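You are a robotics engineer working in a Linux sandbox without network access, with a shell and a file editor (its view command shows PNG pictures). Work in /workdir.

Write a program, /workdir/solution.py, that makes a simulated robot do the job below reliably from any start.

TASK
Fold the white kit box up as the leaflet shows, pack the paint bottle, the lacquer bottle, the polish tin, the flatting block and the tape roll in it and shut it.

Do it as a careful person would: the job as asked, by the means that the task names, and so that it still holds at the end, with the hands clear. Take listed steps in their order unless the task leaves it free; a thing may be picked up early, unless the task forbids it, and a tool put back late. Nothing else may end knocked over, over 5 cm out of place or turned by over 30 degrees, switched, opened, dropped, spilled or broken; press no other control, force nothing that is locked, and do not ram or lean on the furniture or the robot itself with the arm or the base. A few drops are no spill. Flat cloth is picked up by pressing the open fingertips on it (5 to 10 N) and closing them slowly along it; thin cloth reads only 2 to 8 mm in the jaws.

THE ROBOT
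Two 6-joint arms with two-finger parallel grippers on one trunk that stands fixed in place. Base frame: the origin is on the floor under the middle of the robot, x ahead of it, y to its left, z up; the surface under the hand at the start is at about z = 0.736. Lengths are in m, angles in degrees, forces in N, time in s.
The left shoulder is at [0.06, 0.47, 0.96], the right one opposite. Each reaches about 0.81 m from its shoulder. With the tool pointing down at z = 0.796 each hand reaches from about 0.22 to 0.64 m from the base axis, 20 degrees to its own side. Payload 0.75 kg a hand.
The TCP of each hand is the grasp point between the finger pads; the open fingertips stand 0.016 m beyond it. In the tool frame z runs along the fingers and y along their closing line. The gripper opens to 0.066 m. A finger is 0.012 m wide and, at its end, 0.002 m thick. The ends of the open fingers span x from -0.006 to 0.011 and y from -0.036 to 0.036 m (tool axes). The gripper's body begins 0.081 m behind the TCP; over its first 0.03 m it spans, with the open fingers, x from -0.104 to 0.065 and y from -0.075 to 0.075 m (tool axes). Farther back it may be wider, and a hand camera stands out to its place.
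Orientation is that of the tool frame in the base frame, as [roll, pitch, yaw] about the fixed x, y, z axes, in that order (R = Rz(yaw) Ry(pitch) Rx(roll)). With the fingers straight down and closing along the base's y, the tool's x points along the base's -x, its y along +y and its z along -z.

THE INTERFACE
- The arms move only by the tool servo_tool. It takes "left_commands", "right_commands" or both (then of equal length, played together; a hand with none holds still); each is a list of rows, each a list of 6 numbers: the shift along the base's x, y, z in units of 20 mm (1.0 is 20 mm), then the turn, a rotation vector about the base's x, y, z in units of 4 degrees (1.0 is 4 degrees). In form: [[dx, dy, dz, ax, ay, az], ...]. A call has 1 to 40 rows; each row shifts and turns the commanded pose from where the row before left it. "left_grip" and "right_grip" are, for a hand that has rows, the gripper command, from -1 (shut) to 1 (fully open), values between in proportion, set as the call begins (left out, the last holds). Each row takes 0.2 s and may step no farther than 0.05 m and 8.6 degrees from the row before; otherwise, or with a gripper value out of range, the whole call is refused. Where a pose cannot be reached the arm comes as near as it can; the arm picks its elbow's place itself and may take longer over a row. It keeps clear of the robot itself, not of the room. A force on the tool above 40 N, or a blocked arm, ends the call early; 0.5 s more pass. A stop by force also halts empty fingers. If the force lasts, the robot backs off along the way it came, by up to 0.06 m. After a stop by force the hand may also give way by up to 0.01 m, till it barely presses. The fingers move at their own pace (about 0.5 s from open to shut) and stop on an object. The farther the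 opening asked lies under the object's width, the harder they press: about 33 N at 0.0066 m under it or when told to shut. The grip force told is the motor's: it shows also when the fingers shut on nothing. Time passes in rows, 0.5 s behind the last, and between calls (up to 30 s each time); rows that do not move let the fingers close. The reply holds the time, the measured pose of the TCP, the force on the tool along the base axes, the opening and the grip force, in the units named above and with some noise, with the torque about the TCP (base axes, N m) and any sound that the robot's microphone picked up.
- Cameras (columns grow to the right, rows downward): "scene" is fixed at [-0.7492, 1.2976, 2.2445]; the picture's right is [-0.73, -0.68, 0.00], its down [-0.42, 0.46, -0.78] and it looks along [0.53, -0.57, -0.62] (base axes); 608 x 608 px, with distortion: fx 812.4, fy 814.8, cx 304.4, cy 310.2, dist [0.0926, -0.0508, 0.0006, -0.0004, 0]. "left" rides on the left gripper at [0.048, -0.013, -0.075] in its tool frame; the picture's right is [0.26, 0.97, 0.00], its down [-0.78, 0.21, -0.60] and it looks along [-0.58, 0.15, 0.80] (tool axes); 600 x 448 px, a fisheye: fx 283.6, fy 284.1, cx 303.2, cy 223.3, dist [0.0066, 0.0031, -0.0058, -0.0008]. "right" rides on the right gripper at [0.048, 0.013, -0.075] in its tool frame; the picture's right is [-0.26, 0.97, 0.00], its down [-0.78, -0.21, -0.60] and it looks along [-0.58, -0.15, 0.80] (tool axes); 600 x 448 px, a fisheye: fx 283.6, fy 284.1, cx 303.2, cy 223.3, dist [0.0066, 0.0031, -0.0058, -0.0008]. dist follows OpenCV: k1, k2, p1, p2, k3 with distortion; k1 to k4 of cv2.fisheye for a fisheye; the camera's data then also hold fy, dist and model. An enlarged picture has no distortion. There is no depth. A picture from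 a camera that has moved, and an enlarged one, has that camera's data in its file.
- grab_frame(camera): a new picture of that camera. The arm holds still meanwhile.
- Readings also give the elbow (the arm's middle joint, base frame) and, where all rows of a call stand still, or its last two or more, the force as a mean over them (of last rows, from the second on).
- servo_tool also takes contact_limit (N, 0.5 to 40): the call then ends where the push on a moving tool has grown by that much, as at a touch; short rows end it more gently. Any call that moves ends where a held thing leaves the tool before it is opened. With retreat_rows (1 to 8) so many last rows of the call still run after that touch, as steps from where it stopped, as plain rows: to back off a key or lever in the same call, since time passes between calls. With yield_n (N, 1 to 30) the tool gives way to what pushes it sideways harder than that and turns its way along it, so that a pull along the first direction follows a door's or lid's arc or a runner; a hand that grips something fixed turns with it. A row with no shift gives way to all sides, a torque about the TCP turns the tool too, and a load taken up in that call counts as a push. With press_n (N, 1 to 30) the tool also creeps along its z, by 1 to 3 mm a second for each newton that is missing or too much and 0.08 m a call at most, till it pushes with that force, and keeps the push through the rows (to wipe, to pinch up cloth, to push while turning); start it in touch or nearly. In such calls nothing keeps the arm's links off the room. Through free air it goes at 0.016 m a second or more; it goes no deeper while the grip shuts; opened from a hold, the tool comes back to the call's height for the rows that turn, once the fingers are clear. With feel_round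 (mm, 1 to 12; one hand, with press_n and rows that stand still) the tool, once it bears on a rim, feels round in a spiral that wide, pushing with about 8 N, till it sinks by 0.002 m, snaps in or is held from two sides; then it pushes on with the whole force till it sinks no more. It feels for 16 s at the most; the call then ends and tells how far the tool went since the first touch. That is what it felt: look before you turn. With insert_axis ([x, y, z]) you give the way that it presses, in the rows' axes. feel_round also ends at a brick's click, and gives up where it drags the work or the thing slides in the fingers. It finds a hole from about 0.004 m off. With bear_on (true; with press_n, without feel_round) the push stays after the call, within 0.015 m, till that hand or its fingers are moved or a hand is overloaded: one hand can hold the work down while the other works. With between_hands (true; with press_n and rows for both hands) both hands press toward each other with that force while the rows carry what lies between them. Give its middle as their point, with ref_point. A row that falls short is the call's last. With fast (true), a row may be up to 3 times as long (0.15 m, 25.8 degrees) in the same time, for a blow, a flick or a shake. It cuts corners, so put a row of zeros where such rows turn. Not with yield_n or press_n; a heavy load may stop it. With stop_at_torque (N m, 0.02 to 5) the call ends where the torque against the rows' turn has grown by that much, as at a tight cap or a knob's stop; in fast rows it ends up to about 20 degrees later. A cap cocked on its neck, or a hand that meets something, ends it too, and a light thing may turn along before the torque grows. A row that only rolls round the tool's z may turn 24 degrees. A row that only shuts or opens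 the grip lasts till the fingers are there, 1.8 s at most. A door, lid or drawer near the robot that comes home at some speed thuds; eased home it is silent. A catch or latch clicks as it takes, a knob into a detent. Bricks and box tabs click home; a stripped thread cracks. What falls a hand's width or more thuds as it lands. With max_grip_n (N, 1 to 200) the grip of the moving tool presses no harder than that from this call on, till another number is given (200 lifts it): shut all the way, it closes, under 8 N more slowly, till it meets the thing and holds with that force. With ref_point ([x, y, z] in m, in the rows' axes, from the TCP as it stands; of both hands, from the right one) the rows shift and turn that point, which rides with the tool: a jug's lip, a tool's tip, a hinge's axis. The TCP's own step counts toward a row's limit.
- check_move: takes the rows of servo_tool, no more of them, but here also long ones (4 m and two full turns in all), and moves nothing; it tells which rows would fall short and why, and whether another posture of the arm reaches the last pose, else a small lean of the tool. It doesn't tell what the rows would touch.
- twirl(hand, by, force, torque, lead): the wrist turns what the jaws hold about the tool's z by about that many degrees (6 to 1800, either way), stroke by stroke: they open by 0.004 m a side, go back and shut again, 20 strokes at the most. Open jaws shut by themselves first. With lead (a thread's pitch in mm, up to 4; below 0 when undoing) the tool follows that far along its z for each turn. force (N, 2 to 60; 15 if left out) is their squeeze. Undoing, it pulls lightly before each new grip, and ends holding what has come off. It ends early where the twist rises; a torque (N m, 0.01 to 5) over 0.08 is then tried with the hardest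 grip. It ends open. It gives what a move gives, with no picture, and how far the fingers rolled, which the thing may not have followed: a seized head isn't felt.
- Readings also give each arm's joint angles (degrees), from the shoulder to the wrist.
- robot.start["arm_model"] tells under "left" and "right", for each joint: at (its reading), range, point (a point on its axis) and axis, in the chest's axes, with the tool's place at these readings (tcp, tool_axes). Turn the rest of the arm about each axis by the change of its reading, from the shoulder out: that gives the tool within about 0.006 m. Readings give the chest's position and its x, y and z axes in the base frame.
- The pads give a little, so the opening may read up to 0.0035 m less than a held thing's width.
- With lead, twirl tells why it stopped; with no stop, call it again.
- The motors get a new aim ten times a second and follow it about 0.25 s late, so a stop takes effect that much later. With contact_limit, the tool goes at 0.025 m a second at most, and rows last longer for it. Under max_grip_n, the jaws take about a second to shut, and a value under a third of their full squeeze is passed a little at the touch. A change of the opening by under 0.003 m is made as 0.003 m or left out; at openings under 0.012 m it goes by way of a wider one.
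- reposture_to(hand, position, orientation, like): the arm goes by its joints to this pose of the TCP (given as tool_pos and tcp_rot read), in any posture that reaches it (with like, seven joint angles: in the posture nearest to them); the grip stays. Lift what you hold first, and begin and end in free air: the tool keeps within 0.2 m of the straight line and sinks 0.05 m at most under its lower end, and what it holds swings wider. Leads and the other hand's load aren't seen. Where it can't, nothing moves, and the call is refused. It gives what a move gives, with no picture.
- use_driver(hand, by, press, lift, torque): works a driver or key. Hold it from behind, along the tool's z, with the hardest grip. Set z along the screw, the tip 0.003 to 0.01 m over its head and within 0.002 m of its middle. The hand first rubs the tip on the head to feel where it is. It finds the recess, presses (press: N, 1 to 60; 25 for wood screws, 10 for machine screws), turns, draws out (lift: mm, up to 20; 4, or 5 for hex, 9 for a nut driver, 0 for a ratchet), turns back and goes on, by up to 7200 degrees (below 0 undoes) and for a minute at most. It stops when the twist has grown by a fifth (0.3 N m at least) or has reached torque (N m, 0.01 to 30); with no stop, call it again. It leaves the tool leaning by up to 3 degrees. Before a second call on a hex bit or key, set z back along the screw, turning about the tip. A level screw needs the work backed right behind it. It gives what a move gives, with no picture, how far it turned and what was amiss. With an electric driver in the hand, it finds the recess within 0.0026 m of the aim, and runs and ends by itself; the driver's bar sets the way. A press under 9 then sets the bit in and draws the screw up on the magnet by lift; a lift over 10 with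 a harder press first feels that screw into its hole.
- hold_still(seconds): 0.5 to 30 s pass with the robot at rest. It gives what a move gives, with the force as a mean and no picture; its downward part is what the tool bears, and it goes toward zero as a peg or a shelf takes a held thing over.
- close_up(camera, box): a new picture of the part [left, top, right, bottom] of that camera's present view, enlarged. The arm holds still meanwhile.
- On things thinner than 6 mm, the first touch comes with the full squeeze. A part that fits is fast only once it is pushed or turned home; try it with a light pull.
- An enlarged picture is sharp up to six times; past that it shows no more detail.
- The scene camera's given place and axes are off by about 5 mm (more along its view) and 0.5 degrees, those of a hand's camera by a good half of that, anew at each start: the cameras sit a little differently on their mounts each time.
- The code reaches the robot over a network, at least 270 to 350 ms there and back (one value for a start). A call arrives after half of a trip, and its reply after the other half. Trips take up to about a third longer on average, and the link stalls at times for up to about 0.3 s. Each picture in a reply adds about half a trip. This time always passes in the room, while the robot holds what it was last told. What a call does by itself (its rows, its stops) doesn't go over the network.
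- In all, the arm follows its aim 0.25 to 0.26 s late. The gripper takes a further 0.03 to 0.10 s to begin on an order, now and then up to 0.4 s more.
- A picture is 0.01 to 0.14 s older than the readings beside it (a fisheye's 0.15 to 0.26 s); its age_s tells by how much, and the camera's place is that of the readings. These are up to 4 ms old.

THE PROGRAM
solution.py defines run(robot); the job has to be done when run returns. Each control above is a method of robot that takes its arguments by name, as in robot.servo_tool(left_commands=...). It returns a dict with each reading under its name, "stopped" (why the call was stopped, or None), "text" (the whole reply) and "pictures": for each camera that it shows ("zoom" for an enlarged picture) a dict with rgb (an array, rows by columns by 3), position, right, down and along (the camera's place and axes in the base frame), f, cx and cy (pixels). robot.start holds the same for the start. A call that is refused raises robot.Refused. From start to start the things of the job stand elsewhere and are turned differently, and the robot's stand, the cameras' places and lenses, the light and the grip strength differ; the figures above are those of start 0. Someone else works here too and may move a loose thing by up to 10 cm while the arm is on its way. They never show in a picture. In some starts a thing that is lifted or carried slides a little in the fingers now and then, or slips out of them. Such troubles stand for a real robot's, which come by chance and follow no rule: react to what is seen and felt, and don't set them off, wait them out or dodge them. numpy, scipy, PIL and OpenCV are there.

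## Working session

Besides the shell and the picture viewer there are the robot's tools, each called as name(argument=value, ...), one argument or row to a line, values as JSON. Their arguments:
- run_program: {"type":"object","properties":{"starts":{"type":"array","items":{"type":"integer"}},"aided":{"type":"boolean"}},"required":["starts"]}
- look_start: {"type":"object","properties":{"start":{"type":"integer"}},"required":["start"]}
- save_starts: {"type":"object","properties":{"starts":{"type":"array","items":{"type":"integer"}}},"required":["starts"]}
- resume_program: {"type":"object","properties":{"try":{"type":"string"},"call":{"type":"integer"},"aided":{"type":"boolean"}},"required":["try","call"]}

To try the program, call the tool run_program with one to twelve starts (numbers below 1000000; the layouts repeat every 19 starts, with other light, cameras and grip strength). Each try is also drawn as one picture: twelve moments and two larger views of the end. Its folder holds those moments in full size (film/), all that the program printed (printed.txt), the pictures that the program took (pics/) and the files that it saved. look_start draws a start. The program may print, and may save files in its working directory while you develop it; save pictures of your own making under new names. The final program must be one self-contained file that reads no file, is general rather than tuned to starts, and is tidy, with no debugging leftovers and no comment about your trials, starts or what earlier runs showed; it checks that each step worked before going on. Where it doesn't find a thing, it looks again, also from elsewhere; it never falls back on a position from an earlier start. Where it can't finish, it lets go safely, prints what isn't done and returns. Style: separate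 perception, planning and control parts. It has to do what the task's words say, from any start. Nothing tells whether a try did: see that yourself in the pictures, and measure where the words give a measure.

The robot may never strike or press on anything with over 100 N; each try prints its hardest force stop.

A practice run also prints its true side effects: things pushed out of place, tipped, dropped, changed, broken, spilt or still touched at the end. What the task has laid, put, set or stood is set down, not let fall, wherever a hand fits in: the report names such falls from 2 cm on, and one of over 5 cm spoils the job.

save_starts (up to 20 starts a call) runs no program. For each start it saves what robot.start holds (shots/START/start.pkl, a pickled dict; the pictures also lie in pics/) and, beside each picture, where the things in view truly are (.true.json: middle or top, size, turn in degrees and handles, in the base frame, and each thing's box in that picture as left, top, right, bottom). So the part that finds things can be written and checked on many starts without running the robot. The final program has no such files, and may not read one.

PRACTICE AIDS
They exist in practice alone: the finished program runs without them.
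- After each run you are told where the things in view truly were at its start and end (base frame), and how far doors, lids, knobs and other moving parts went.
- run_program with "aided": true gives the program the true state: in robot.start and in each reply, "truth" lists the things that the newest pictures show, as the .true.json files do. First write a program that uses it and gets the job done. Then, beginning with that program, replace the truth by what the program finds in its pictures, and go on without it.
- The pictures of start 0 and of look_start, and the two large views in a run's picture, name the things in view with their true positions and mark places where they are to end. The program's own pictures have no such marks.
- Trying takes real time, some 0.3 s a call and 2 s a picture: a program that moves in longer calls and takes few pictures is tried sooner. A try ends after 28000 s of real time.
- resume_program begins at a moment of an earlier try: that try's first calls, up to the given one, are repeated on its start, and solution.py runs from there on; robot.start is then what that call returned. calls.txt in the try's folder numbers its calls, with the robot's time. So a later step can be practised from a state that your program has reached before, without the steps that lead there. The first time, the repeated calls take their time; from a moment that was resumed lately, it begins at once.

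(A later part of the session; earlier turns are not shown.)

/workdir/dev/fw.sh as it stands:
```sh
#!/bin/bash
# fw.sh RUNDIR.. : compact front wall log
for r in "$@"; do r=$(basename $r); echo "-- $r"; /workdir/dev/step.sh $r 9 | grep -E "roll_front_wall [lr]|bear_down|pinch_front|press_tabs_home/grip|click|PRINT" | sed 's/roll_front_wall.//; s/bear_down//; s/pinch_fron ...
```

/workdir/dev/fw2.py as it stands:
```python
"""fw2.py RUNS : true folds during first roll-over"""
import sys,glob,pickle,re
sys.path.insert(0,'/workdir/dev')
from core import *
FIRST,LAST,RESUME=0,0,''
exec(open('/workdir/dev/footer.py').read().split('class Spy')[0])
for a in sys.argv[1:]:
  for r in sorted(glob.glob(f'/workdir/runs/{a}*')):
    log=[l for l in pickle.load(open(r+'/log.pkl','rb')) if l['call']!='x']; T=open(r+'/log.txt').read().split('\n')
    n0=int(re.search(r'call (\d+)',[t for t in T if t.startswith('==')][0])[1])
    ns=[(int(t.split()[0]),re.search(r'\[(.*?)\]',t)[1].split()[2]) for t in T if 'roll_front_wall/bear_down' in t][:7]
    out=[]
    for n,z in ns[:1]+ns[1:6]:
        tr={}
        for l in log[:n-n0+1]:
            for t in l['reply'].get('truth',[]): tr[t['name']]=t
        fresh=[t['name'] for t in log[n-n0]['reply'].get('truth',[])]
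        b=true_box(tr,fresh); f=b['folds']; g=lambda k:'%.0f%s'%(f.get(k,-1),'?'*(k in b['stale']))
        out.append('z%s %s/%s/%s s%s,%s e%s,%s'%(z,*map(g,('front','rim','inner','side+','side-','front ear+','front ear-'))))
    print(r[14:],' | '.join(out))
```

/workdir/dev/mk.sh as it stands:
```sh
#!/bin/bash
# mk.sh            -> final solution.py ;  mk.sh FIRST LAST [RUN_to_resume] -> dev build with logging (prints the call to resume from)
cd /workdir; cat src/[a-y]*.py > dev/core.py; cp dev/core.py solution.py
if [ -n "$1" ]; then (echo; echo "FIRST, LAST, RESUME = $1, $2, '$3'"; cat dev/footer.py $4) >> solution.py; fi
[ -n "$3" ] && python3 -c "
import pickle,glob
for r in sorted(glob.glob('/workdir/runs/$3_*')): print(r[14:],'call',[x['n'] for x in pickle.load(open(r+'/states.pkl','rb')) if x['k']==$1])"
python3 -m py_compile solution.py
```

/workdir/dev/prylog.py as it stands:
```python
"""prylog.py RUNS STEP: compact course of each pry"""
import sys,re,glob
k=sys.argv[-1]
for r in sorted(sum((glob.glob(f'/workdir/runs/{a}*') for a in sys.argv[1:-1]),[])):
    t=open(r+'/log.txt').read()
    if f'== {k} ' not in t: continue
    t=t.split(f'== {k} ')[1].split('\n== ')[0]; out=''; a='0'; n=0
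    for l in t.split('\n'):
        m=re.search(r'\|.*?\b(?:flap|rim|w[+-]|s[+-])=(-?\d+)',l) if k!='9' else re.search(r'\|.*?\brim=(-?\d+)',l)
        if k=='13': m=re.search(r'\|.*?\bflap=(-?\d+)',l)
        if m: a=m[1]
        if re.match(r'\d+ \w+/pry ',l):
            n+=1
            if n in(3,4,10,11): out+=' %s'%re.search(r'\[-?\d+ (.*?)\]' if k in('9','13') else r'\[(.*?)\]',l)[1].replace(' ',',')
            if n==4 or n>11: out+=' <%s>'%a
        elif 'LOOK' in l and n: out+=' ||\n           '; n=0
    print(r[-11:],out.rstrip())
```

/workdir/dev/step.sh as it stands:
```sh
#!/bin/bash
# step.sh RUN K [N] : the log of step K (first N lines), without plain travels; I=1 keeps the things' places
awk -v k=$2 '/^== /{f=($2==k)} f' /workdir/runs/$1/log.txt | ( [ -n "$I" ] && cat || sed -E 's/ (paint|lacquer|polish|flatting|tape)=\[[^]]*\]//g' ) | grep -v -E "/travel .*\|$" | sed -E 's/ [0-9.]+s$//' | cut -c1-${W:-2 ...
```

```bash
cd /workdir; python3 dev/prylog.py 092 11 | cut -c1-260; dev/step.sh 092_start61 9 | grep -E "press_tabs|pinch_front|click" | cut -c1-140 | sed 's/roll_front_wall.//; s/press_tabs_home/T/; s/pinch_front_wall/P/; s/ F\[[^]]* \([-0-9]*\)\]/ Fz\1/g'; sed -n 118,200p src/c1_fold.py
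```

```text
092_start50  110,247,10 105,243,5 <0> 111,246,2 110,246,7 <11> <0> <0> <0> <0> <0> ||
            110,246,7 110,246,3 <0> 110,246,2 109,246,4 <10> <17> <26> <32> <48> <22> ||
092_start51  109,247,7 110,246,4 <3> 109,246,2 109,245,4 <10> <16> <24> <31> <46> <19> ||
092_start52  110,245,9 111,245,4 <2> 111,245,3 111,245,6 <8> <18> <26> <32> <46> <20> ||
092_start53  110,246,9 111,247,6 <4> 110,246,2 110,247,5 <8> <15> <23> <33> <46> <20> ||
092_start54  110,246,9 110,246,4 <2> 110,245,2 110,246,5 <8> <17> <24> <34> <48> <21> ||
092_start55  109,247,8 110,247,2 <2> 110,244,1 109,244,4 <8> <14> <21> <32> <45> <19> ||
092_start56  110,248,8 110,248,5 <3> 111,245,2 110,245,6 <10> <16> <22> <30> <45> <18> ||
092_start57  109,246,7 109,246,4 <2> 109,247,2 109,246,5 <8> <17> <22> <30> <42> <17> ||
092_start58  110,246,8 110,246,3 <1> 110,244,2 110,244,7 <11> <18> <25> <36> <48> <21> ||
092_start59  109,246,10 104,241,5 <0> 109,245,3 109,245,6 <8> <15> <0> <0> <0> <0> ||
            110,244,9 110,245,6 <5> 110,246,2 110,246,6 <13> <19> <27> <34> <50> <22> ||
092_start60  110,247,10 104,239,5 <0> 110,245,2 110,245,5 <10> <0> <0> <0> <0> <0> ||
            110,244,7 111,245,3 <1> 110,245,2 110,246,5 <11> <19> <26> <36> <48> <21> ||
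092_start61  108,246,10 108,247,5 <3> 108,245,3 108,245,5 <6> <15> <23> <28> <45> <19> ||
217 P/grip r[60 -83 24] e[2 -1 4] Fz16 w8 | rim=56 inner=122 s+=88 s-=88
218 T/travel l[1 63 76] e[4 -2 2] Fz-7 w0 r[60 -83 23] e[2 -1 4] Fz16 w8 | rim=59 inner=120
220 T/settle l[-57 -84 64] e[1 -1 1] Fz-5 w0 r[60 -83 23] e[2 -1 4] Fz14 w8 |
221 T l[-57 -82 56] e[1 1 3] Fz25 w0 r[60 -83 23] e[2 -1 4] Fz14 w8 |
222 T/grip l[-57 -82 55] e[1 1 2] Fz24 w0 r[60 -82 23] e[2 0 4] Fz0 w14 | rim=70 inner=103
223 T/grip l[-57 -82 55] e[1 1 2] Fz27 w0 r[60 -83 23] e[2 -1 4] Fz0 w8 | inner=109
224 T/grip l[-57 -82 55] e[1 1 2] Fz26 w0 r[60 -83 23] e[2 -1 4] Fz0 w13 |
225 T/grip l[-58 -82 55] e[0 1 2] Fz25 w0 r[60 -83 23] e[2 -1 4] Fz0 w9 |
226 T/grip l[-58 -82 55] e[0 1 2] Fz25 w0 r[60 -83 23] e[2 -1 4] Fz-1 w18 |
227 T/grip l[-58 -82 55] e[0 1 2] Fz26 w0 r[60 -83 23] e[2 -1 4] Fz0 w9 |
228 T/grip l[-58 -82 55] e[0 1 2] Fz25 w0 r[60 -84 23] e[2 -2 4] Fz-1 w18 |
229 T/grip l[-58 -82 55] e[0 1 2] Fz26 w0 r[60 -84 23] e[2 -2 4] Fz0 w9 |
232 T/settle l[-59 -85 60] e[-1 1 -3] Fz2 w0 r[59 -83 23] e[1 -1 4] Fz4 w8 |
233 T/settle l[-59 -85 60] e[-1 1 -3] Fz0 w0 r[59 -83 23] e[1 -1 4] Fz3 w8 |
234 T l[-58 -86 57] e[0 0 4] Fz24 w0 r[60 -84 23] e[2 -2 4] Fz0 w8 |
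# 235 ['heard: click, click']
235 T/grip l[-58 -85 56] e[0 1 3] Fz24 w0 r[60 -84 23] e[2 -2 4] Fz-1 w13 | rim=82 inner=97
236 T/grip l[-58 -85 56] e[0 1 3] Fz24 w0 r[60 -84 23] e[2 -2 4] Fz0 w8 |

class Leaf(NamedTuple):
    """A panel that lies flat and is raised with the inner face of one open finger."""
    hold: Hold
    lookout: Stop
    hinge: np.ndarray  # the point of the crease in line with where the edge is pried
    out: np.ndarray  # from there to the free edge
    width: float  # the hand's opening
    under: np.ndarray
    leans: tuple  # of the fingers along the crease: to pry, to bend
    shift: np.ndarray  # from where it is pried to where it is bent
    wanted: tuple  # the least angle that will do, and the one to try for
    bends: tuple = ()  # how far it is bent at first, and at most
    seconds: float = 8.0  # for which it is held bent
    pried_to: float = 45.0

    def stop(self, axes, out, up, push=(0, 0, 0), shift=0.0):
        """The lower corner of the outer fingertip, so far out and up from the crease."""
        outward = unit(self.out)
        corner = (-6 * np.sign(axes[2, 0]), np.sign(axes[:, 1] @ outward) * self.width / 2, 0)
        return at(self.hinge + shift + outward * out + Z * up, axes, corner, push)

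    def axes(self, lean, drop, twist=0.0):
        """With the outer fingertip lower than the other by drop, and twisted so that its lower corner leads."""
        return (turn(np.cross(Z, self.out), np.degrees(drop / self.width)) @ turn(np.cross(lean, self.out), twist)
                @ aim(lean - Z, self.under))

    def pry(self, force, drop, lean_factor):
        """Stops that jam the finger against the cut edge, take it up by friction and leave it.

        Let down gently after a first small lift, the edge stays just off the table, and the finger then bites under it.
        """
        length, outward = np.linalg.norm(self.out), unit(self.out)
        stop = partial(self.stop, self.axes(self.leans[0] * lean_factor, drop, 60 * np.linalg.norm(self.leans[0])))
        jam = -force * outward

        def lifted(a):
            push = jam * cos(a) + Z * (2 - force * sin(a)) + min(3, 0.2 * a) * (Z * cos(a) - outward * sin(a))
            return stop(length * cos(a) - 4 * min(1, a / 15) ** 0.5, length * sin(a) - 1.5, push)

        bite = [stop(length + 7, -1.5, -3 * Z), stop(length, -1.5, jam - 5 * Z)]
        let_down = [stop(length, 1.5, jam * share) for share in (1, 0.6, 0.3, 0)] + [stop(length + 7, 1.5)]
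        return [stop(length + 10, 6), *bite, lifted(np.degrees(6 / length)), *let_down, *bite,
                *map(lifted, (4, 8, 16, 24, 32, self.pried_to)), stop(length + 10, length * 0.6)]

    def bend(self, now, angle, lean_factor):
        """Stops that push the raised panel over to this angle; the last four let it spring back."""
        length, outward = np.linalg.norm(self.out), unit(self.out)
        axes, arm = self.axes(self.leans[1] * lean_factor, 4.8), length - 12
        there = [(length + 10, 4, Z * 0)] + ([(arm, 6, Z * 0)] if now < 45 else [])
        there += [(arm * cos(a), arm * sin(a), 3 * (Z * cos(a) - outward * sin(a)))
                  for a in np.linspace(30, angle, int(angle / 25) + 1)]
        back = [(0, arm, Z * 0), (arm * 0.7, arm, Z * 0), (length * 0.9, arm, Z * 0), (length * 0.9, 75, Z * 0)]
        return [self.stop(axes, *values, shift=self.shift) for values in there + back]


LEAVES = {
    "side+": Leaf(Hold(BACK, (-40, -5), (0.2, -0.6, -1), (0, 1, 0)), lookout(FRONT, 60), np.array([96.5, -65, 0]),
                  51 * X, 60, -Y, (0.2 * Y, 0.6 * Y), 10 * Y, (68, 77), (156, 160), 20),
    "side-": Leaf(Hold(BACK, (35, -5), (0.15, -0.7, -1), (-1, 1, 0)), lookout(FRONT, -60), np.array([-96.5, -20, 0]),
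                  -51 * X, 60, -Y, (0.2 * Y, 0.2 * Y), -35 * Y, (68, 77), (148, 152), 20),
    "inner": Leaf(Hold(BACK, (0, 64), (0.1, -0.6, -1), (0, 1, 0)), at((20, -215, 130), aim((0.1, 0.2, -1), -Y)),
                  np.array([0, -133.5, 0]), -61 * Y, 50, -X, (0.02 * X, 0.02 * X), 0 * X, (70, 80), pried_to=54),
    "wing+": Leaf(Hold(FRONT, (-20, 203), (0.15, 0.7, -1), (0, -1, 0)), lid_lookout(40), np.array([92, 255, 0]),
                  42.5 * X, 50, -Y, (-0.2 * Y, -0.2 * Y), 5 * Y, (84, 90), (160, 170)),
    "wing-": Leaf(Hold(FRONT, (45, 203), (0.15, 0.7, -1), (0, -1, 0)), lid_lookout(-40), np.array([-92, 255, 0]),
                  -42.5 * X, 50, -Y, (-0.2 * Y, -0.2 * Y), 5 * Y, (84, 90), (160, 170)),
    # The flap is creased only in part: its spring against the front wall is what keeps the lid shut.
    "flap": Leaf(Hold(FRONT, (0, 190), (0.15, 0.7, -1), (0, -1, 0)), at((-10, 400, 110), aim((0.05, -0.6, -1), -X)),
                 np.array([10, 300.4, 0]), 41.6 * Y, 50, -X, (0.1 * X, 0.1 * X), 45 * X, (42, 48), (98, 135)),
}
EAR_HOLDS = {"front": Hold(BACK, (0, 68), (0.1, -0.65, -1), (0, 1, 0)),
             "back": Hold(FRONT, (0, -68), (0.05, 0.65, -1), (0, -1, 0))}
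FLOOR_HOLD = Hold(FRONT, (0, 20), (0.1, 0.5, -1), (0, -1, 0))
EAR_WIDTH, PUSH_WIDTH, STRADDLE_WIDTH, TUCK_WIDTH = 38.0, 5.0, 34.0, 56.0  # openings


def ear_way(name, lean_factor):
    """Stops that sweep an ear inward, low down where that doesn't tip its side; the last five let it go."""
    s, t = 1 if name[-1] == "+" else -1, 1 if name.startswith("back") else -1
    arm = 43 - t

    def stop(a, back=0.0, height=None):
```

```bash
cd /workdir && cp -r src old/src_097 && dev/mk.sh 0 99 && python3 dev/dry.py 6 2 2 2>&1 | tail -3 | cut -c1-200
```

```text
START 6
```

run_program(
  starts=[62,63,64,65,66,67,68,69,70,71,72,78],
  aided=true,
)

```text
start 62: the program ran to its end; ended at 1150 s after 507 calls; force stops 0; side effects: none; picture: runs/097_start62/film.png
truly, at the start (base frame, m): white kit box middle [0.435, -0.19, 0.75], turned -11.0 degrees; paint bottle middle [0.242, -0.477, 0.76], turned 154.0 degrees; white kit box inside top [0.435, -0.189, 0.752], turned -11.0 degrees; lacquer bottle middle [0.476, -0.443, 0.76], turned 23.0 degrees; polish tin middle [0.425, -0.591, 0.759], turned -169.0 degrees; flatting block middle [0.481, 0.206, 0.759], turned 172.0 degrees; tape roll middle [0.366, 0.233, 0.758], turned 41.0 degrees; white kit box left back ear middle [0.338, -0.056, 0.75], turned to 0.0 degrees (shut 90.0, open 0.0); white kit box left lid wing middle [0.37, 0.05, 0.75], turned to 0.0 degrees (shut 90.0, open 0.0); white kit box back wall middle [0.457, -0.08, 0.75], turned to -0.0 degrees (shut 90.0, open 0.0); white kit box lid middle [0.479, 0.025, 0.75], turned to 0.0 degrees (shut 90.0, open 0.0); white kit box left side middle [0.315, -0.166, 0.75], turned to 0.0 degrees (shut 90.0, open 0.0); white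 kit box inner wall middle [0.402, -0.356, 0.75], turned to -0.0 degrees (shut 90.0, open 0.0); white kit box wall top middle [0.407, -0.329, 0.75], turned to -0.0 degrees (shut 90.0, open 0.0); white kit box front wall middle [0.413, -0.3, 0.75], turned to -0.0 degrees (shut 90.0, open 0.0); white kit box left front ear middle [0.293, -0.276, 0.75], turned to -0.0 degrees (shut 90.0, open 0.0)
truly, at the end (base frame, m): white kit box middle [0.393, -0.058, 0.75], turned 1.0 degrees; white kit box wall top middle [0.394, -0.142, 0.802], turned to 78.2 degrees (shut 90.0, open 0.0); white kit box front wall middle [0.394, -0.145, 0.776], turned to 89.6 degrees (shut 90.0, open 0.0); white kit box inner wall middle [0.394, -0.138, 0.778], turned to 100.8 degrees (shut 90.0, open 0.0); white kit box lid middle [0.393, -0.053, 0.799], turned to 91.8 degrees (shut 90.0, open 0.0); white kit box left lid wing middle [0.303, -0.057, 0.779], turned to 95.3 degrees (shut 90.0, open 0.0); white kit box left side middle [0.296, -0.06, 0.776], turned to 89.4 degrees (shut 90.0, open 0.0); white kit box back wall middle [0.392, 0.028, 0.776], turned to 89.8 degrees (shut 90.0, open 0.0); white kit box right side middle [0.49, -0.057, 0.776], turned to 89.4 degrees (shut 90.0, open 0.0)
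truly, parts that move: white kit box left back ear turns from 90 (shut) to 0 (open) degrees: 0 at the start, -12 to 147.1 on the way, 89.6 at the end; white kit box left lid wing turns from 90 (shut) to 0 (open) degrees: 0 at the start, 0 to 160.2 on the way, 95.3 at the end; white kit box back wall turns from 90 (shut) to 0 (open) degrees: -0 at the start, -0.1 to 90.5 on the way, 89.8 at the end; white kit box lid turns from 90 (shut) to 0 (open) degrees: 0 at the start, -2.4 to 91.8 on the way, 91.8 at the end; white kit box left side turns from 90 (shut) to 0 (open) degrees: 0 at the start, 0 to 145.6 on the way, 89.4 at the end; white kit box inner wall turns from 90 (shut) to 0 (open) degrees: -0 at the start, -0 to 116.9 on the way, 100.8 at the end; white kit box wall top turns from 90 (shut) to 0 (open) degrees: -0 at the start, -0 to 81.6 on the way, 78.2 at the end; white kit box front wall turns from 90 (shut) to 0 (open) degrees: -0 at the start, -0 to 91.4 on the way, 89.6 at the end

start 63: the program ran to its end; ended at 1131 s after 482 calls; force stops 0; side effects: none; picture: runs/097_start63/film.png
truly, at the start (base frame, m): white kit box middle [0.39, -0.05, 0.744], turned 0.0 degrees; paint bottle middle [0.35, -0.336, 0.754], turned -85.0 degrees; white kit box inside top [0.39, -0.048, 0.746], turned 0.0 degrees; lacquer bottle middle [0.384, -0.455, 0.754], turned -91.0 degrees; polish tin middle [0.491, -0.34, 0.753], turned 131.0 degrees; flatting block middle [0.283, 0.336, 0.753], turned -37.0 degrees; tape roll middle [0.444, 0.37, 0.752], turned 100.0 degrees; white kit box back wall middle [0.39, 0.062, 0.744], turned to -0.0 degrees (shut 90.0, open 0.0); white kit box left back ear middle [0.268, 0.062, 0.744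], turned to 0.0 degrees (shut 90.0, open 0.0); white kit box lid middle [0.39, 0.169, 0.744], turned to 0.0 degrees (shut 90.0, open 0.0); white kit box left lid wing middle [0.278, 0.172, 0.744], turned to 0.0 degrees (shut 90.0, open 0.0); white kit box left side middle [0.268, -0.05, 0.744], turned to 0.0 degrees (shut 90.0, open 0.0); white kit box lid flap middle [0.39, 0.272, 0.744], turned to 0.0 degrees (shut 90.0, open 0.0); white kit box right lid wing middle [0.502, 0.172, 0.744], turned to 0.0 degrees (shut 90.0, open 0.0); white kit box right back ear middle [0.512, 0.062, 0.744], turned to 0.0 degrees (shut 90.0, open 0.0); white kit box inner wall middle [0.39, -0.22, 0.744], turned to -0.0 degrees (shut 90.0, open 0.0)
truly, at the end (base frame, m): white kit box middle [0.403, -0.053, 0.744], turned 1.0 degrees; white kit box wall top middle [0.404, -0.137, 0.796], turned to 77.4 degrees (shut 90.0, open 0.0); white kit box front wall middle [0.404, -0.14, 0.77], turned to 89.6 degrees (shut 90.0, open 0.0); white kit box inner wall middle [0.404, -0.133, 0.772], turned to 101.6 degrees (shut 90.0, open 0.0); white kit box lid flap middle [0.404, -0.129, 0.776], turned to 87.7 degrees (shut 90.0, open 0.0); white kit box lid middle [0.403, -0.046, 0.796], turned to 91.9 degrees (shut 90.0, open 0.0); white kit box left lid wing middle [0.313, -0.051, 0.776], turned to 95.7 degrees (shut 90.0, open 0.0); white kit box left side middle [0.306, -0.055, 0.77], turned to 89.2 degrees (shut 90.0, open 0.0); white kit box back wall middle [0.402, 0.034, 0.77], turned to 87.5 degrees (shut 90.0, open 0.0); white kit box right side middle [0.5, -0.052, 0.77], turned to 89.2 degrees (shut 90.0, open 0.0)
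truly, parts that move: white kit box back wall turns from 90 (shut) to 0 (open) degrees: -0 at the start, -0 to 90.6 on the way, 87.5 at the end; white kit box left back ear turns from 90 (shut) to 0 (open) degrees: 0 at the start, -10.7 to 146.3 on the way, 89.5 at the end; white kit box lid turns from 90 (shut) to 0 (open) degrees: 0 at the start, -2.3 to 91.9 on the way, 91.9 at the end; white kit box left lid wing turns from 90 (shut) to 0 (open) degrees: 0 at the start, 0 to 161.2 on the way, 95.7 at the end; white kit box left side turns from 90 (shut) to 0 (open) degrees: 0 at the start, 0 to 144.7 on the way, 89.2 at the end; white kit box lid flap turns from 90 (shut) to 0 (open) degrees: 0 at the start, 0 to 96.9 on the way, 87.7 at the end; white kit box right lid wing turns from 90 (shut) to 0 (open) degrees: 0 at the start, 0 to 162 on the way, 96 at the end; white kit box right back ear turns from 90 (shut) to 0 (open) degrees: 0 at the start, -0.8 to 150 on the way, 89.5 at the end

start 64: the program ran to its end; ended at 1200 s after 530 calls; force stops 0; side effects: none; picture: runs/097_start64/film.png
truly, at the start (base frame, m): white kit box middle [0.4, 0.053, 0.741], turned -173.0 degrees; paint bottle middle [0.38, -0.348, 0.75], turned 126.0 degrees; white kit box inside top [0.401, 0.051, 0.742], turned -173.0 degrees; lacquer bottle middle [0.334, -0.531, 0.75], turned -17.0 degrees; polish tin middle [0.258, -0.351, 0.749], turned -64.0 degrees; flatting block middle [0.512, 0.312, 0.749], turned 119.0 degrees; tape roll middle [0.389, 0.318, 0.748], turned 57.0 degrees; white kit box right side middle [0.279, 0.038, 0.741], turned to 0.0 degrees (shut 90.0, open 0.0); white kit box right lid wing middle [0.316, -0.181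, 0.741], turned to 0.0 degrees (shut 90.0, open 0.0); white kit box right front ear middle [0.266, 0.15, 0.741], turned to -0.0 degrees (shut 90.0, open 0.0); white kit box right back ear middle [0.293, -0.073, 0.741], turned to 0.0 degrees (shut 90.0, open 0.0); white kit box front wall middle [0.387, 0.165, 0.741], turned to -0.0 degrees (shut 90.0, open 0.0); white kit box lid middle [0.427, -0.164, 0.741], turned to 0.0 degrees (shut 90.0, open 0.0); white kit box wall top middle [0.383, 0.193, 0.741], turned to -0.0 degrees (shut 90.0, open 0.0); white kit box back wall middle [0.414, -0.058, 0.741], turned to -0.0 degrees (shut 90.0, open 0.0); white kit box lid flap middle [0.439, -0.266, 0.741], turned to 0.0 degrees (shut 90.0, open 0.0)
truly, at the end (base frame, m): white kit box middle [0.401, 0.054, 0.741], turned 180.0 degrees; white kit box wall top middle [0.401, 0.137, 0.793], turned to 76.7 degrees (shut 90.0, open 0.0); white kit box front wall middle [0.401, 0.141, 0.766], turned to 89.6 degrees (shut 90.0, open 0.0); white kit box inner wall middle [0.401, 0.134, 0.768], turned to 102.2 degrees (shut 90.0, open 0.0); white kit box lid flap middle [0.401, 0.13, 0.77], turned to 89.1 degrees (shut 90.0, open 0.0); white kit box lid middle [0.401, 0.048, 0.792], turned to 90.9 degrees (shut 90.0, open 0.0); white kit box right side middle [0.304, 0.054, 0.766], turned to 89.2 degrees (shut 90.0, open 0.0); white kit box back wall middle [0.401, -0.033, 0.766], turned to 89.2 degrees (shut 90.0, open 0.0); white kit box left side middle [0.498, 0.054, 0.766], turned to 89.2 degrees (shut 90.0, open 0.0)
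truly, parts that move: white kit box right side turns from 90 (shut) to 0 (open) degrees: 0 at the start, 0 to 141.5 on the way, 89.2 at the end; white kit box right lid wing turns from 90 (shut) to 0 (open) degrees: 0 at the start, 0 to 160.7 on the way, 95.6 at the end; white kit box right front ear turns from 90 (shut) to 0 (open) degrees: -0 at the start, -14.4 to 149.7 on the way, 89.6 at the end; white kit box right back ear turns from 90 (shut) to 0 (open) degrees: 0 at the start, -0.5 to 147.4 on the way, 89.5 at the end; white kit box front wall turns from 90 (shut) to 0 (open) degrees: -0 at the start, -0 to 92.5 on the way, 89.6 at the end; white kit box lid turns from 90 (shut) to 0 (open) degrees: 0 at the start, -2.1 to 90.9 on the way, 90.9 at the end; white kit box wall top turns from 90 (shut) to 0 (open) degrees: -0 at the start, -0 to 80.2 on the way, 76.7 at the end; white kit box back wall turns from 90 (shut) to 0 (open) degrees: -0 at the start, -0.3 to 90.5 on the way, 89.2 at the end

start 65: the program ran to its end; ended at 1194 s after 546 calls; force stops 0; side effects: none; picture: runs/097_start65/film.png
truly, at the start (base frame, m): white kit box middle [0.443, 0.04, 0.748], turned 179.0 degrees; paint bottle middle [0.252, -0.272, 0.758], turned 13.0 degrees; white kit box inside top [0.443, 0.039, 0.75], turned 179.0 degrees; lacquer bottle middle [0.508, -0.37, 0.758], turned 93.0 degrees; polish tin middle [0.321, -0.366, 0.757], turned 127.0 degrees; flatting block middle [0.358, 0.351, 0.757], turned -30.0 degrees; tape roll middle [0.528, 0.355, 0.756], turned -81.0 degrees; white kit box right front ear middle [0.323, 0.155, 0.748], turned to -0.0 degrees (shut 90.0, open 0.0); white kit box right side middle [0.321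, 0.043, 0.748], turned to 0.0 degrees (shut 90.0, open 0.0); white kit box right lid wing middle [0.327, -0.18, 0.748], turned to 0.0 degrees (shut 90.0, open 0.0); white kit box front wall middle [0.445, 0.153, 0.748], turned to -0.0 degrees (shut 90.0, open 0.0); white kit box wall top middle [0.446, 0.181, 0.748], turned to -0.0 degrees (shut 90.0, open 0.0); white kit box right back ear middle [0.319, -0.069, 0.748], turned to 0.0 degrees (shut 90.0, open 0.0); white kit box inner wall middle [0.446, 0.21, 0.748], turned to -0.0 degrees (shut 90.0, open 0.0); white kit box lid middle [0.438, -0.179, 0.748], turned to 0.0 degrees (shut 90.0, open 0.0); white kit box back wall middle [0.441, -0.072, 0.748], turned to -0.0 degrees (shut 90.0, open 0.0)
truly, at the end (base frame, m): white kit box middle [0.406, 0.039, 0.748], turned 180.0 degrees; paint bottle middle [0.331, -0.229, 0.758], turned 12.0 degrees; white kit box inside top [0.406, 0.037, 0.75], turned 180.0 degrees; lacquer bottle middle [0.391, 0.004, 0.761], turned 90.0 degrees; polish tin middle [0.452, 0.0, 0.76], turned 37.0 degrees; flatting block middle [0.358, 0.351, 0.757], turned -30.0 degrees; tape roll middle [0.528, 0.355, 0.756], turned -81.0 degrees; white kit box lid flap middle [0.405, -0.258, 0.835], turned to 51.4 degrees (shut 90.0, open 0.0); white kit box right lid wing middle [0.316, -0.17, 0.81], turned to 97.2 degrees (shut 90.0, open 0.0); white kit box lid middle [0.405, -0.173, 0.791], turned to -2.5 degrees (shut 90.0, open 0.0); white kit box left lid wing middle [0.495, -0.17, 0.81], turned to 97.0 degrees (shut 90.0, open 0.0); white kit box wall top middle [0.406, 0.123, 0.8], turned to 80.0 degrees (shut 90.0, open 0.0); white kit box front wall middle [0.406, 0.126, 0.774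], turned to 89.5 degrees (shut 90.0, open 0.0); white kit box inner wall middle [0.406, 0.119, 0.775], turned to 99.1 degrees (shut 90.0, open 0.0); white kit box back wall middle [0.405, -0.072, 0.757], turned to 20.2 degrees (shut 90.0, open 0.0); white kit box right back ear middle [0.337, -0.045, 0.774], turned to 88.9 degrees (shut 90.0, open 0.0)
truly, parts that move: white kit box right front ear turns from 90 (shut) to 0 (open) degrees: -0 at the start, -24.9 to 150 on the way, 89.6 at the end; white kit box right side turns from 90 (shut) to 0 (open) degrees: 0 at the start, 0 to 145.1 on the way, 88.9 at the end; white kit box right lid wing turns from 90 (shut) to 0 (open) degrees: 0 at the start, 0 to 163.2 on the way, 97.2 at the end; white kit box front wall turns from 90 (shut) to 0 (open) degrees: -0 at the start, -0 to 92 on the way, 89.5 at the end; white kit box wall top turns from 90 (shut) to 0 (open) degrees: -0 at the start, -0 to 83.2 on the way, 80 at the end; white kit box right back ear turns from 90 (shut) to 0 (open) degrees: 0 at the start, -11.1 to 148.9 on the way, 88.9 at the end; white kit box inner wall turns from 90 (shut) to 0 (open) degrees: -0 at the start, -0 to 116.4 on the way, 99.1 at the end; white kit box lid turns from 90 (shut) to 0 (open) degrees: 0 at the start, -2.5 to 0.8 on the way, -2.5 at the end
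pack the paint bottle: the paint bottle isn't found
pack the paint bottle: the paint bottle isn't found
pack the paint bottle: the paint bottle isn't found
pack the paint bottle: the paint bottle isn't found
FAILED 17 pack the paint bottle

start 66: the program ran to its end; ended at 1153 s after 526 calls; force stops 1, the hardest at 47 N; side effects: none; picture: runs/097_start66/film.png
truly, at the start (base frame, m): white kit box middle [0.471, -0.101, 0.734], turned -6.0 degrees; paint bottle middle [0.33, -0.36, 0.743], turned 138.0 degrees; white kit box inside top [0.471, -0.099, 0.735], turned -6.0 degrees; lacquer bottle middle [0.589, -0.413, 0.743], turned 154.0 degrees; polish tin middle [0.418, -0.401, 0.742], turned -78.0 degrees; flatting block middle [0.59, 0.388, 0.742], turned 178.0 degrees; tape roll middle [0.466, 0.332, 0.741], turned 148.0 degrees; white kit box left front ear middle [0.338, -0.2, 0.734], turned to -0.0 degrees (shut 90.0, open 0.0); white kit box left back ear middle [0.361, 0.023, 0.734], turned to 0.0 degrees (shut 90.0, open 0.0); white kit box wall top middle [0.457, -0.241, 0.734], turned to -0.0 degrees (shut 90.0, open 0.0); white kit box inner wall middle [0.454, -0.27, 0.734], turned to -0.0 degrees (shut 90.0, open 0.0); white kit box front wall middle [0.46, -0.213, 0.734], turned to -0.0 degrees (shut 90.0, open 0.0); white kit box left lid wing middle [0.383, 0.132, 0.734], turned to 0.0 degrees (shut 90.0, open 0.0); white kit box left side middle [0.35, -0.088, 0.734], turned to 0.0 degrees (shut 90.0, open 0.0); white kit box back wall middle [0.483, 0.011, 0.734], turned to -0.0 degrees (shut 90.0, open 0.0); white kit box lid middle [0.494, 0.117, 0.734], turned to 0.0 degrees (shut 90.0, open 0.0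)
truly, at the end (base frame, m): white kit box middle [0.403, -0.049, 0.734], turned 0.0 degrees; white kit box wall top middle [0.402, -0.133, 0.786], turned to 78.5 degrees (shut 90.0, open 0.0); white kit box front wall middle [0.402, -0.136, 0.759], turned to 89.6 degrees (shut 90.0, open 0.0); white kit box inner wall middle [0.402, -0.129, 0.761], turned to 100.6 degrees (shut 90.0, open 0.0); white kit box lid middle [0.403, -0.044, 0.784], turned to 90.6 degrees (shut 90.0, open 0.0); white kit box left lid wing middle [0.312, -0.047, 0.765], turned to 94.2 degrees (shut 90.0, open 0.0); white kit box left side middle [0.306, -0.049, 0.759], turned to 89.2 degrees (shut 90.0, open 0.0); white kit box back wall middle [0.403, 0.038, 0.759], turned to 89.6 degrees (shut 90.0, open 0.0); white kit box right side middle [0.5, -0.05, 0.759], turned to 89.2 degrees (shut 90.0, open 0.0)
truly, parts that move: white kit box left front ear turns from 90 (shut) to 0 (open) degrees: -0 at the start, -21.3 to 150.7 on the way, 89.6 at the end; white kit box left back ear turns from 90 (shut) to 0 (open) degrees: 0 at the start, -8.8 to 148.4 on the way, 89.6 at the end; white kit box wall top turns from 90 (shut) to 0 (open) degrees: -0 at the start, -0 to 82.1 on the way, 78.5 at the end; white kit box inner wall turns from 90 (shut) to 0 (open) degrees: -0 at the start, -0 to 121.5 on the way, 100.6 at the end; white kit box front wall turns from 90 (shut) to 0 (open) degrees: -0 at the start, -0 to 92.1 on the way, 89.6 at the end; white kit box left lid wing turns from 90 (shut) to 0 (open) degrees: 0 at the start, 0 to 158.3 on the way, 94.2 at the end; white kit box left side turns from 90 (shut) to 0 (open) degrees: 0 at the start, 0 to 143.7 on the way, 89.2 at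 the end; white kit box back wall turns from 90 (shut) to 0 (open) degrees: -0 at the start, -0.4 to 90.5 on the way, 89.6 at the end
lay the blank out: stopped in row 3 (right hand): the force on the tool passed its limit at 47 N (the readings are from after the stop); the commanded pose is now the measured one

start 67: the program ran to its end; ended at 1154 s after 494 calls; force stops 0; side effects: none; picture: runs/097_start67/film.png
truly, at the start (base frame, m): white kit box middle [0.356, -0.071, 0.746], turned -3.0 degrees; paint bottle middle [0.385, -0.389, 0.755], turned -23.0 degrees; white kit box inside top [0.356, -0.069, 0.747], turned -3.0 degrees; lacquer bottle middle [0.548, -0.428, 0.755], turned 76.0 degrees; polish tin middle [0.374, -0.474, 0.754], turned -59.0 degrees; flatting block middle [0.376, 0.354, 0.754], turned -115.0 degrees; tape roll middle [0.537, 0.278, 0.753], turned -12.0 degrees; white kit box inner wall middle [0.347, -0.24, 0.746], turned to -0.0 degrees (shut 90.0, open 0.0); white kit box wall top middle [0.348, -0.212, 0.746], turned to -0.0 degrees (shut 90.0, open 0.0); white kit box front wall middle [0.35, -0.183, 0.746], turned to -0.0 degrees (shut 90.0, open 0.0); white kit box right front ear middle [0.472, -0.189, 0.746], turned to -0.0 degrees (shut 90.0, open 0.0); white kit box left front ear middle [0.228, -0.177, 0.746], turned to -0.0 degrees (shut 90.0, open 0.0); white kit box left back ear middle [0.24, 0.047, 0.746], turned to 0.0 degrees (shut 90.0, open 0.0); white kit box back wall middle [0.361, 0.042, 0.746], turned to -0.0 degrees (shut 90.0, open 0.0); white kit box left side middle [0.234, -0.064, 0.746], turned to 0.0 degrees (shut 90.0, open 0.0); white kit box right side middle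 [0.478, -0.077, 0.746], turned to 0.0 degrees (shut 90.0, open 0.0)
truly, at the end (base frame, m): white kit box middle [0.415, -0.061, 0.746], turned 1.0 degrees; white kit box wall top middle [0.416, -0.145, 0.797], turned to 88.1 degrees (shut 90.0, open 0.0); white kit box left front ear middle [0.349, -0.146, 0.772], turned to 89.6 degrees (shut 90.0, open 0.0); white kit box front wall middle [0.416, -0.148, 0.771], turned to 89.4 degrees (shut 90.0, open 0.0); white kit box inner wall middle [0.416, -0.141, 0.772], turned to 91.1 degrees (shut 90.0, open 0.0); white kit box lid flap middle [0.416, -0.137, 0.774], turned to 86.7 degrees (shut 90.0, open 0.0); white kit box left side middle [0.318, -0.063, 0.771], turned to 89.3 degrees (shut 90.0, open 0.0); white kit box lid middle [0.415, -0.054, 0.796], turned to 93.0 degrees (shut 90.0, open 0.0); white kit box back wall middle [0.414, 0.026, 0.771], turned to 87.6 degrees (shut 90.0, open 0.0); white kit box right side middle [0.512, -0.06, 0.771], turned to 89.3 degrees (shut 90.0, open 0.0)
truly, parts that move: white kit box inner wall turns from 90 (shut) to 0 (open) degrees: -0 at the start, -0 to 109.4 on the way, 91.1 at the end; white kit box wall top turns from 90 (shut) to 0 (open) degrees: -0 at the start, -0 to 97.1 on the way, 88.1 at the end; white kit box front wall turns from 90 (shut) to 0 (open) degrees: -0 at the start, -0 to 91 on the way, 89.4 at the end; white kit box right front ear turns from 90 (shut) to 0 (open) degrees: -0 at the start, -13.4 to 150.2 on the way, 89.6 at the end; white kit box left front ear turns from 90 (shut) to 0 (open) degrees: -0 at the start, -22.1 to 150 on the way, 89.6 at the end; white kit box left back ear turns from 90 (shut) to 0 (open) degrees: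 0 at the start, -9.4 to 149.2 on the way, 89.6 at the end; white kit box back wall turns from 90 (shut) to 0 (open) degrees: -0 at the start, -0.7 to 90.5 on the way, 87.6 at the end; white kit box left side turns from 90 (shut) to 0 (open) degrees: 0 at the start, 0 to 144.1 on the way, 89.3 at the end

start 68: the program ran to its end; ended at 1136 s after 512 calls; force stops 0; side effects: none; picture: runs/097_start68/film.png
truly, at the start (base frame, m): white kit box middle [0.401, -0.042, 0.739], turned -19.0 degrees; paint bottle middle [0.304, -0.329, 0.749], turned -17.0 degrees; white kit box inside top [0.402, -0.041, 0.741], turned -19.0 degrees; lacquer bottle middle [0.379, -0.398, 0.749], turned -180.0 degrees; polish tin middle [0.533, -0.254, 0.748], turned 166.0 degrees; flatting block middle [0.344, 0.332, 0.748], turned -81.0 degrees; tape roll middle [0.641, 0.282, 0.747], turned 14.0 degrees; white kit box left back ear middle [0.321, 0.103, 0.739], turned to 0.0 degrees (shut 90.0, open 0.0); white kit box back wall middle [0.437, 0.064, 0.739], turned to -0.0 degrees (shut 90.0, open 0.0); white kit box left lid wing middle [0.366, 0.204, 0.739], turned to 0.0 degrees (shut 90.0, open 0.0); white kit box left side middle [0.285, -0.003, 0.739], turned to 0.0 degrees (shut 90.0, open 0.0); white kit box inner wall middle [0.347, -0.203, 0.739], turned to -0.0 degrees (shut 90.0, open 0.0); white kit box wall top middle [0.356, -0.176, 0.739], turned to -0.0 degrees (shut 90.0, open 0.0); white kit box front wall middle [0.365, -0.149, 0.739], turned to -0.0 degrees (shut 90.0, open 0.0); white kit box lid middle [0.471, 0.166, 0.739], turned to 0.0 degrees (shut 90.0, open 0.0); white kit box right front ear middle [0.481, -0.188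, 0.739], turned to -0.0 degrees (shut 90.0, open 0.0)
truly, at the end (base frame, m): white kit box middle [0.411, -0.053, 0.739], turned 0.0 degrees; white kit box wall top middle [0.411, -0.137, 0.791], turned to 79.0 degrees (shut 90.0, open 0.0); white kit box front wall middle [0.411, -0.14, 0.765], turned to 89.5 degrees (shut 90.0, open 0.0); white kit box inner wall middle [0.411, -0.133, 0.767], turned to 100.0 degrees (shut 90.0, open 0.0); white kit box lid flap middle [0.411, -0.128, 0.769], turned to 87.2 degrees (shut 90.0, open 0.0); white kit box lid middle [0.411, -0.046, 0.79], turned to 92.5 degrees (shut 90.0, open 0.0); white kit box left lid wing middle [0.32, -0.05, 0.77], turned to 94.6 degrees (shut 90.0, open 0.0); white kit box left side middle [0.314, -0.053, 0.765], turned to 89.3 degrees (shut 90.0, open 0.0); white kit box back wall middle [0.411, 0.034, 0.765], turned to 87.6 degrees (shut 90.0, open 0.0); white kit box right side middle [0.508, -0.053, 0.765], turned to 89.3 degrees (shut 90.0, open 0.0)
truly, parts that move: white kit box left back ear turns from 90 (shut) to 0 (open) degrees: 0 at the start, -8.2 to 147.1 on the way, 89.6 at the end; white kit box back wall turns from 90 (shut) to 0 (open) degrees: -0 at the start, -0.5 to 90.5 on the way, 87.6 at the end; white kit box left lid wing turns from 90 (shut) to 0 (open) degrees: 0 at the start, 0 to 159.4 on the way, 94.6 at the end; white kit box left side turns from 90 (shut) to 0 (open) degrees: 0 at the start, 0 to 143.4 on the way, 89.3 at the end; white kit box inner wall turns from 90 (shut) to 0 (open) degrees: -0 at the start, -0 to 121.7 on the way, 100 at the end; white kit box wall top turns from 90 (shut) to 0 (open) degrees: -0 at the start, -0 to 82.2 on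 the way, 79 at the end; white kit box front wall turns from 90 (shut) to 0 (open) degrees: -0 at the start, -0 to 91.5 on the way, 89.5 at the end; white kit box lid turns from 90 (shut) to 0 (open) degrees: 0 at the start, -1.9 to 92.5 on the way, 92.5 at the end

start 69: the program ran to its end; ended at 1121 s after 494 calls; force stops 0; side effects: none; picture: runs/097_start69/film.png
truly, at the start (base frame, m): white kit box middle [0.418, -0.044, 0.75], turned -10.0 degrees; paint bottle middle [0.29, -0.341, 0.76], turned 27.0 degrees; white kit box inside top [0.419, -0.043, 0.752], turned -10.0 degrees; lacquer bottle middle [0.363, -0.437, 0.76], turned 12.0 degrees; polish tin middle [0.503, -0.291, 0.759], turned -26.0 degrees; flatting block middle [0.389, 0.406, 0.759], turned 123.0 degrees; tape roll middle [0.569, 0.44, 0.758], turned 59.0 degrees; white kit box left front ear middle [0.278, -0.133, 0.75], turned to -0.0 degrees (shut 90.0, open 0.0); white kit box front wall middle [0.398, -0.155, 0.75], turned to -0.0 degrees (shut 90.0, open 0.0); white kit box wall top middle [0.393, -0.183, 0.75], turned to -0.0 degrees (shut 90.0, open 0.0); white kit box left back ear middle [0.318, 0.087, 0.75], turned to 0.0 degrees (shut 90.0, open 0.0); white kit box inner wall middle [0.388, -0.211, 0.75], turned to -0.0 degrees (shut 90.0, open 0.0); white kit box left side middle [0.298, -0.022, 0.75], turned to 0.0 degrees (shut 90.0, open 0.0); white kit box back wall middle [0.438, 0.066, 0.75], turned to -0.0 degrees (shut 90.0, open 0.0); white kit box left lid wing middle [0.348, 0.195, 0.75], turned to 0.0 degrees (shut 90.0, open 0.0); white kit box lid middle [0.458, 0.171, 0.75], turned to 0.0 degrees (shut 90.0, open 0.0)
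truly, at the end (base frame, m): white kit box wall top middle [0.409, -0.133, 0.801], turned to 88.7 degrees (shut 90.0, open 0.0); white kit box front wall middle [0.409, -0.137, 0.776], turned to 89.4 degrees (shut 90.0, open 0.0); white kit box inner wall middle [0.409, -0.129, 0.776], turned to 90.5 degrees (shut 90.0, open 0.0); white kit box lid flap middle [0.409, -0.125, 0.779], turned to 86.9 degrees (shut 90.0, open 0.0); white kit box lid middle [0.407, -0.043, 0.801], turned to 92.9 degrees (shut 90.0, open 0.0); white kit box left side middle [0.311, -0.051, 0.776], turned to 89.3 degrees (shut 90.0, open 0.0); white kit box left lid wing middle [0.318, -0.047, 0.781], turned to 96.7 degrees (shut 90.0, open 0.0); white kit box back wall middle [0.406, 0.038, 0.776], turned to 87.6 degrees (shut 90.0, open 0.0); white kit box right side middle [0.504, -0.048, 0.776], turned to 89.3 degrees (shut 90.0, open 0.0)
truly, parts that move: white kit box left front ear turns from 90 (shut) to 0 (open) degrees: -0 at the start, -23 to 151.5 on the way, 89.6 at the end; white kit box front wall turns from 90 (shut) to 0 (open) degrees: -0 at the start, -0 to 91.8 on the way, 89.4 at the end; white kit box wall top turns from 90 (shut) to 0 (open) degrees: -0 at the start, -0 to 97.4 on the way, 88.7 at the end; white kit box left back ear turns from 90 (shut) to 0 (open) degrees: 0 at the start, -9.9 to 146.4 on the way, 89.5 at the end; white kit box inner wall turns from 90 (shut) to 0 (open) degrees: -0 at the start, -0 to 110.1 on the way, 90.5 at the end; white kit box left side turns from 90 (shut) to 0 (open) degrees: 0 at the start, 0 to 144.4 on the way, 89.3 at the end; white kit box back wall turns from 90 (shut) to 0 (open) degrees: -0 at the start, -0.4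 to 90.5 on the way, 87.6 at the end; white kit box left lid wing turns from 90 (shut) to 0 (open) degrees: 0 at the start, 0 to 162.9 on the way, 96.7 at the end

start 70: the program ran to its end; ended at 1172 s after 505 calls; force stops 0; side effects: none; picture: runs/097_start70/film.png
truly, at the start (base frame, m): white kit box middle [0.381, 0.006, 0.734], turned -22.0 degrees; paint bottle middle [0.308, -0.235, 0.743], turned 68.0 degrees; white kit box inside top [0.382, 0.008, 0.735], turned -22.0 degrees; lacquer bottle middle [0.244, -0.38, 0.743], turned -127.0 degrees; polish tin middle [0.326, -0.368, 0.742], turned 167.0 degrees; flatting block middle [0.429, 0.537, 0.742], turned 176.0 degrees; tape roll middle [0.505, 0.441, 0.741], turned -167.0 degrees; white kit box wall top middle [0.329, -0.125, 0.734], turned to -0.0 degrees (shut 90.0, open 0.0); white kit box front wall middle [0.34, -0.098, 0.734], turned to -0.0 degrees (shut 90.0, open 0.0); white kit box inner wall middle [0.319, -0.151, 0.734], turned to -0.0 degrees (shut 90.0, open 0.0); white kit box right front ear middle [0.453, -0.143, 0.734], turned to -0.0 degrees (shut 90.0, open 0.0); white kit box left front ear middle [0.226, -0.053, 0.734], turned to -0.0 degrees (shut 90.0, open 0.0); white kit box left back ear middle [0.309, 0.155, 0.734], turned to 0.0 degrees (shut 90.0, open 0.0); white kit box back wall middle [0.422, 0.111, 0.734], turned to -0.0 degrees (shut 90.0, open 0.0); white kit box right side middle [0.495, -0.038, 0.734], turned to 0.0 degrees (shut 90.0, open 0.0); white kit box left side middle [0.267, 0.051, 0.734], turned to 0.0 degrees (shut 90.0, open 0.0)
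truly, at the end (base frame, m): white kit box wall top middle [0.423, -0.138, 0.786], turned to 77.1 degrees (shut 90.0, open 0.0); white kit box front wall middle [0.423, -0.141, 0.759], turned to 89.6 degrees (shut 90.0, open 0.0); white kit box inner wall middle [0.423, -0.134, 0.761], turned to 101.9 degrees (shut 90.0, open 0.0); white kit box lid flap middle [0.423, -0.13, 0.764], turned to 87.3 degrees (shut 90.0, open 0.0); white kit box lid middle [0.422, -0.047, 0.785], turned to 92.4 degrees (shut 90.0, open 0.0); white kit box left lid wing middle [0.332, -0.051, 0.765], turned to 94.6 degrees (shut 90.0, open 0.0); white kit box left side middle [0.325, -0.055, 0.759], turned to 89.3 degrees (shut 90.0, open 0.0); white kit box back wall middle [0.421, 0.033, 0.759], turned to 87.6 degrees (shut 90.0, open 0.0); white kit box right side middle [0.519, -0.054, 0.759], turned to 89.3 degrees (shut 90.0, open 0.0)
truly, parts that move: white kit box wall top turns from 90 (shut) to 0 (open) degrees: -0 at the start, -0 to 80.7 on the way, 77.1 at the end; white kit box front wall turns from 90 (shut) to 0 (open) degrees: -0 at the start, -0 to 91.5 on the way, 89.6 at the end; white kit box inner wall turns from 90 (shut) to 0 (open) degrees: -0 at the start, -0 to 121.3 on the way, 101.9 at the end; white kit box right front ear turns from 90 (shut) to 0 (open) degrees: -0 at the start, -14.4 to 152.7 on the way, 89.6 at the end; white kit box left front ear turns from 90 (shut) to 0 (open) degrees: -0 at the start, -21.5 to 148.4 on the way, 89.6 at the end; white kit box left back ear turns from 90 (shut) to 0 (open) degrees: 0 at the start, -9.1 to 148.3 on the way, 89.6 at the end; white kit box back wall turns from 90 (shut) to 0 (open) degrees: -0 at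 the start, -0.2 to 90.5 on the way, 87.6 at the end; white kit box right side turns from 90 (shut) to 0 (open) degrees: 0 at the start, 0 to 141.5 on the way, 89.3 at the end

start 71: the program ran to its end; ended at 1114 s after 482 calls; force stops 0; side effects: none; picture: runs/097_start71/film.png
truly, at the start (base frame, m): white kit box middle [0.415, -0.055, 0.738], turned 3.0 degrees; paint bottle middle [0.269, -0.31, 0.748], turned 102.0 degrees; white kit box inside top [0.415, -0.054, 0.74], turned 3.0 degrees; lacquer bottle middle [0.468, -0.364, 0.748], turned 152.0 degrees; polish tin middle [0.374, -0.357, 0.747], turned -71.0 degrees; flatting block middle [0.49, 0.445, 0.747], turned -17.0 degrees; tape roll middle [0.275, 0.253, 0.746], turned -45.0 degrees; white kit box left back ear middle [0.287, 0.05, 0.738], turned to 0.0 degrees (shut 90.0, open 0.0); white kit box back wall middle [0.409, 0.057, 0.738], turned to -0.0 degrees (shut 90.0, open 0.0); white kit box left lid wing middle [0.292, 0.161, 0.738], turned to 0.0 degrees (shut 90.0, open 0.0); white kit box lid middle [0.404, 0.164, 0.738], turned to 0.0 degrees (shut 90.0, open 0.0); white kit box inner wall middle [0.423, -0.225, 0.738], turned to -0.0 degrees (shut 90.0, open 0.0); white kit box wall top middle [0.422, -0.196, 0.738], turned to -0.0 degrees (shut 90.0, open 0.0); white kit box left side middle [0.293, -0.061, 0.738], turned to 0.0 degrees (shut 90.0, open 0.0); white kit box front wall middle [0.42, -0.168, 0.738], turned to -0.0 degrees (shut 90.0, open 0.0); white kit box lid flap middle [0.399, 0.266, 0.738], turned to 0.0 degrees (shut 90.0, open 0.0)
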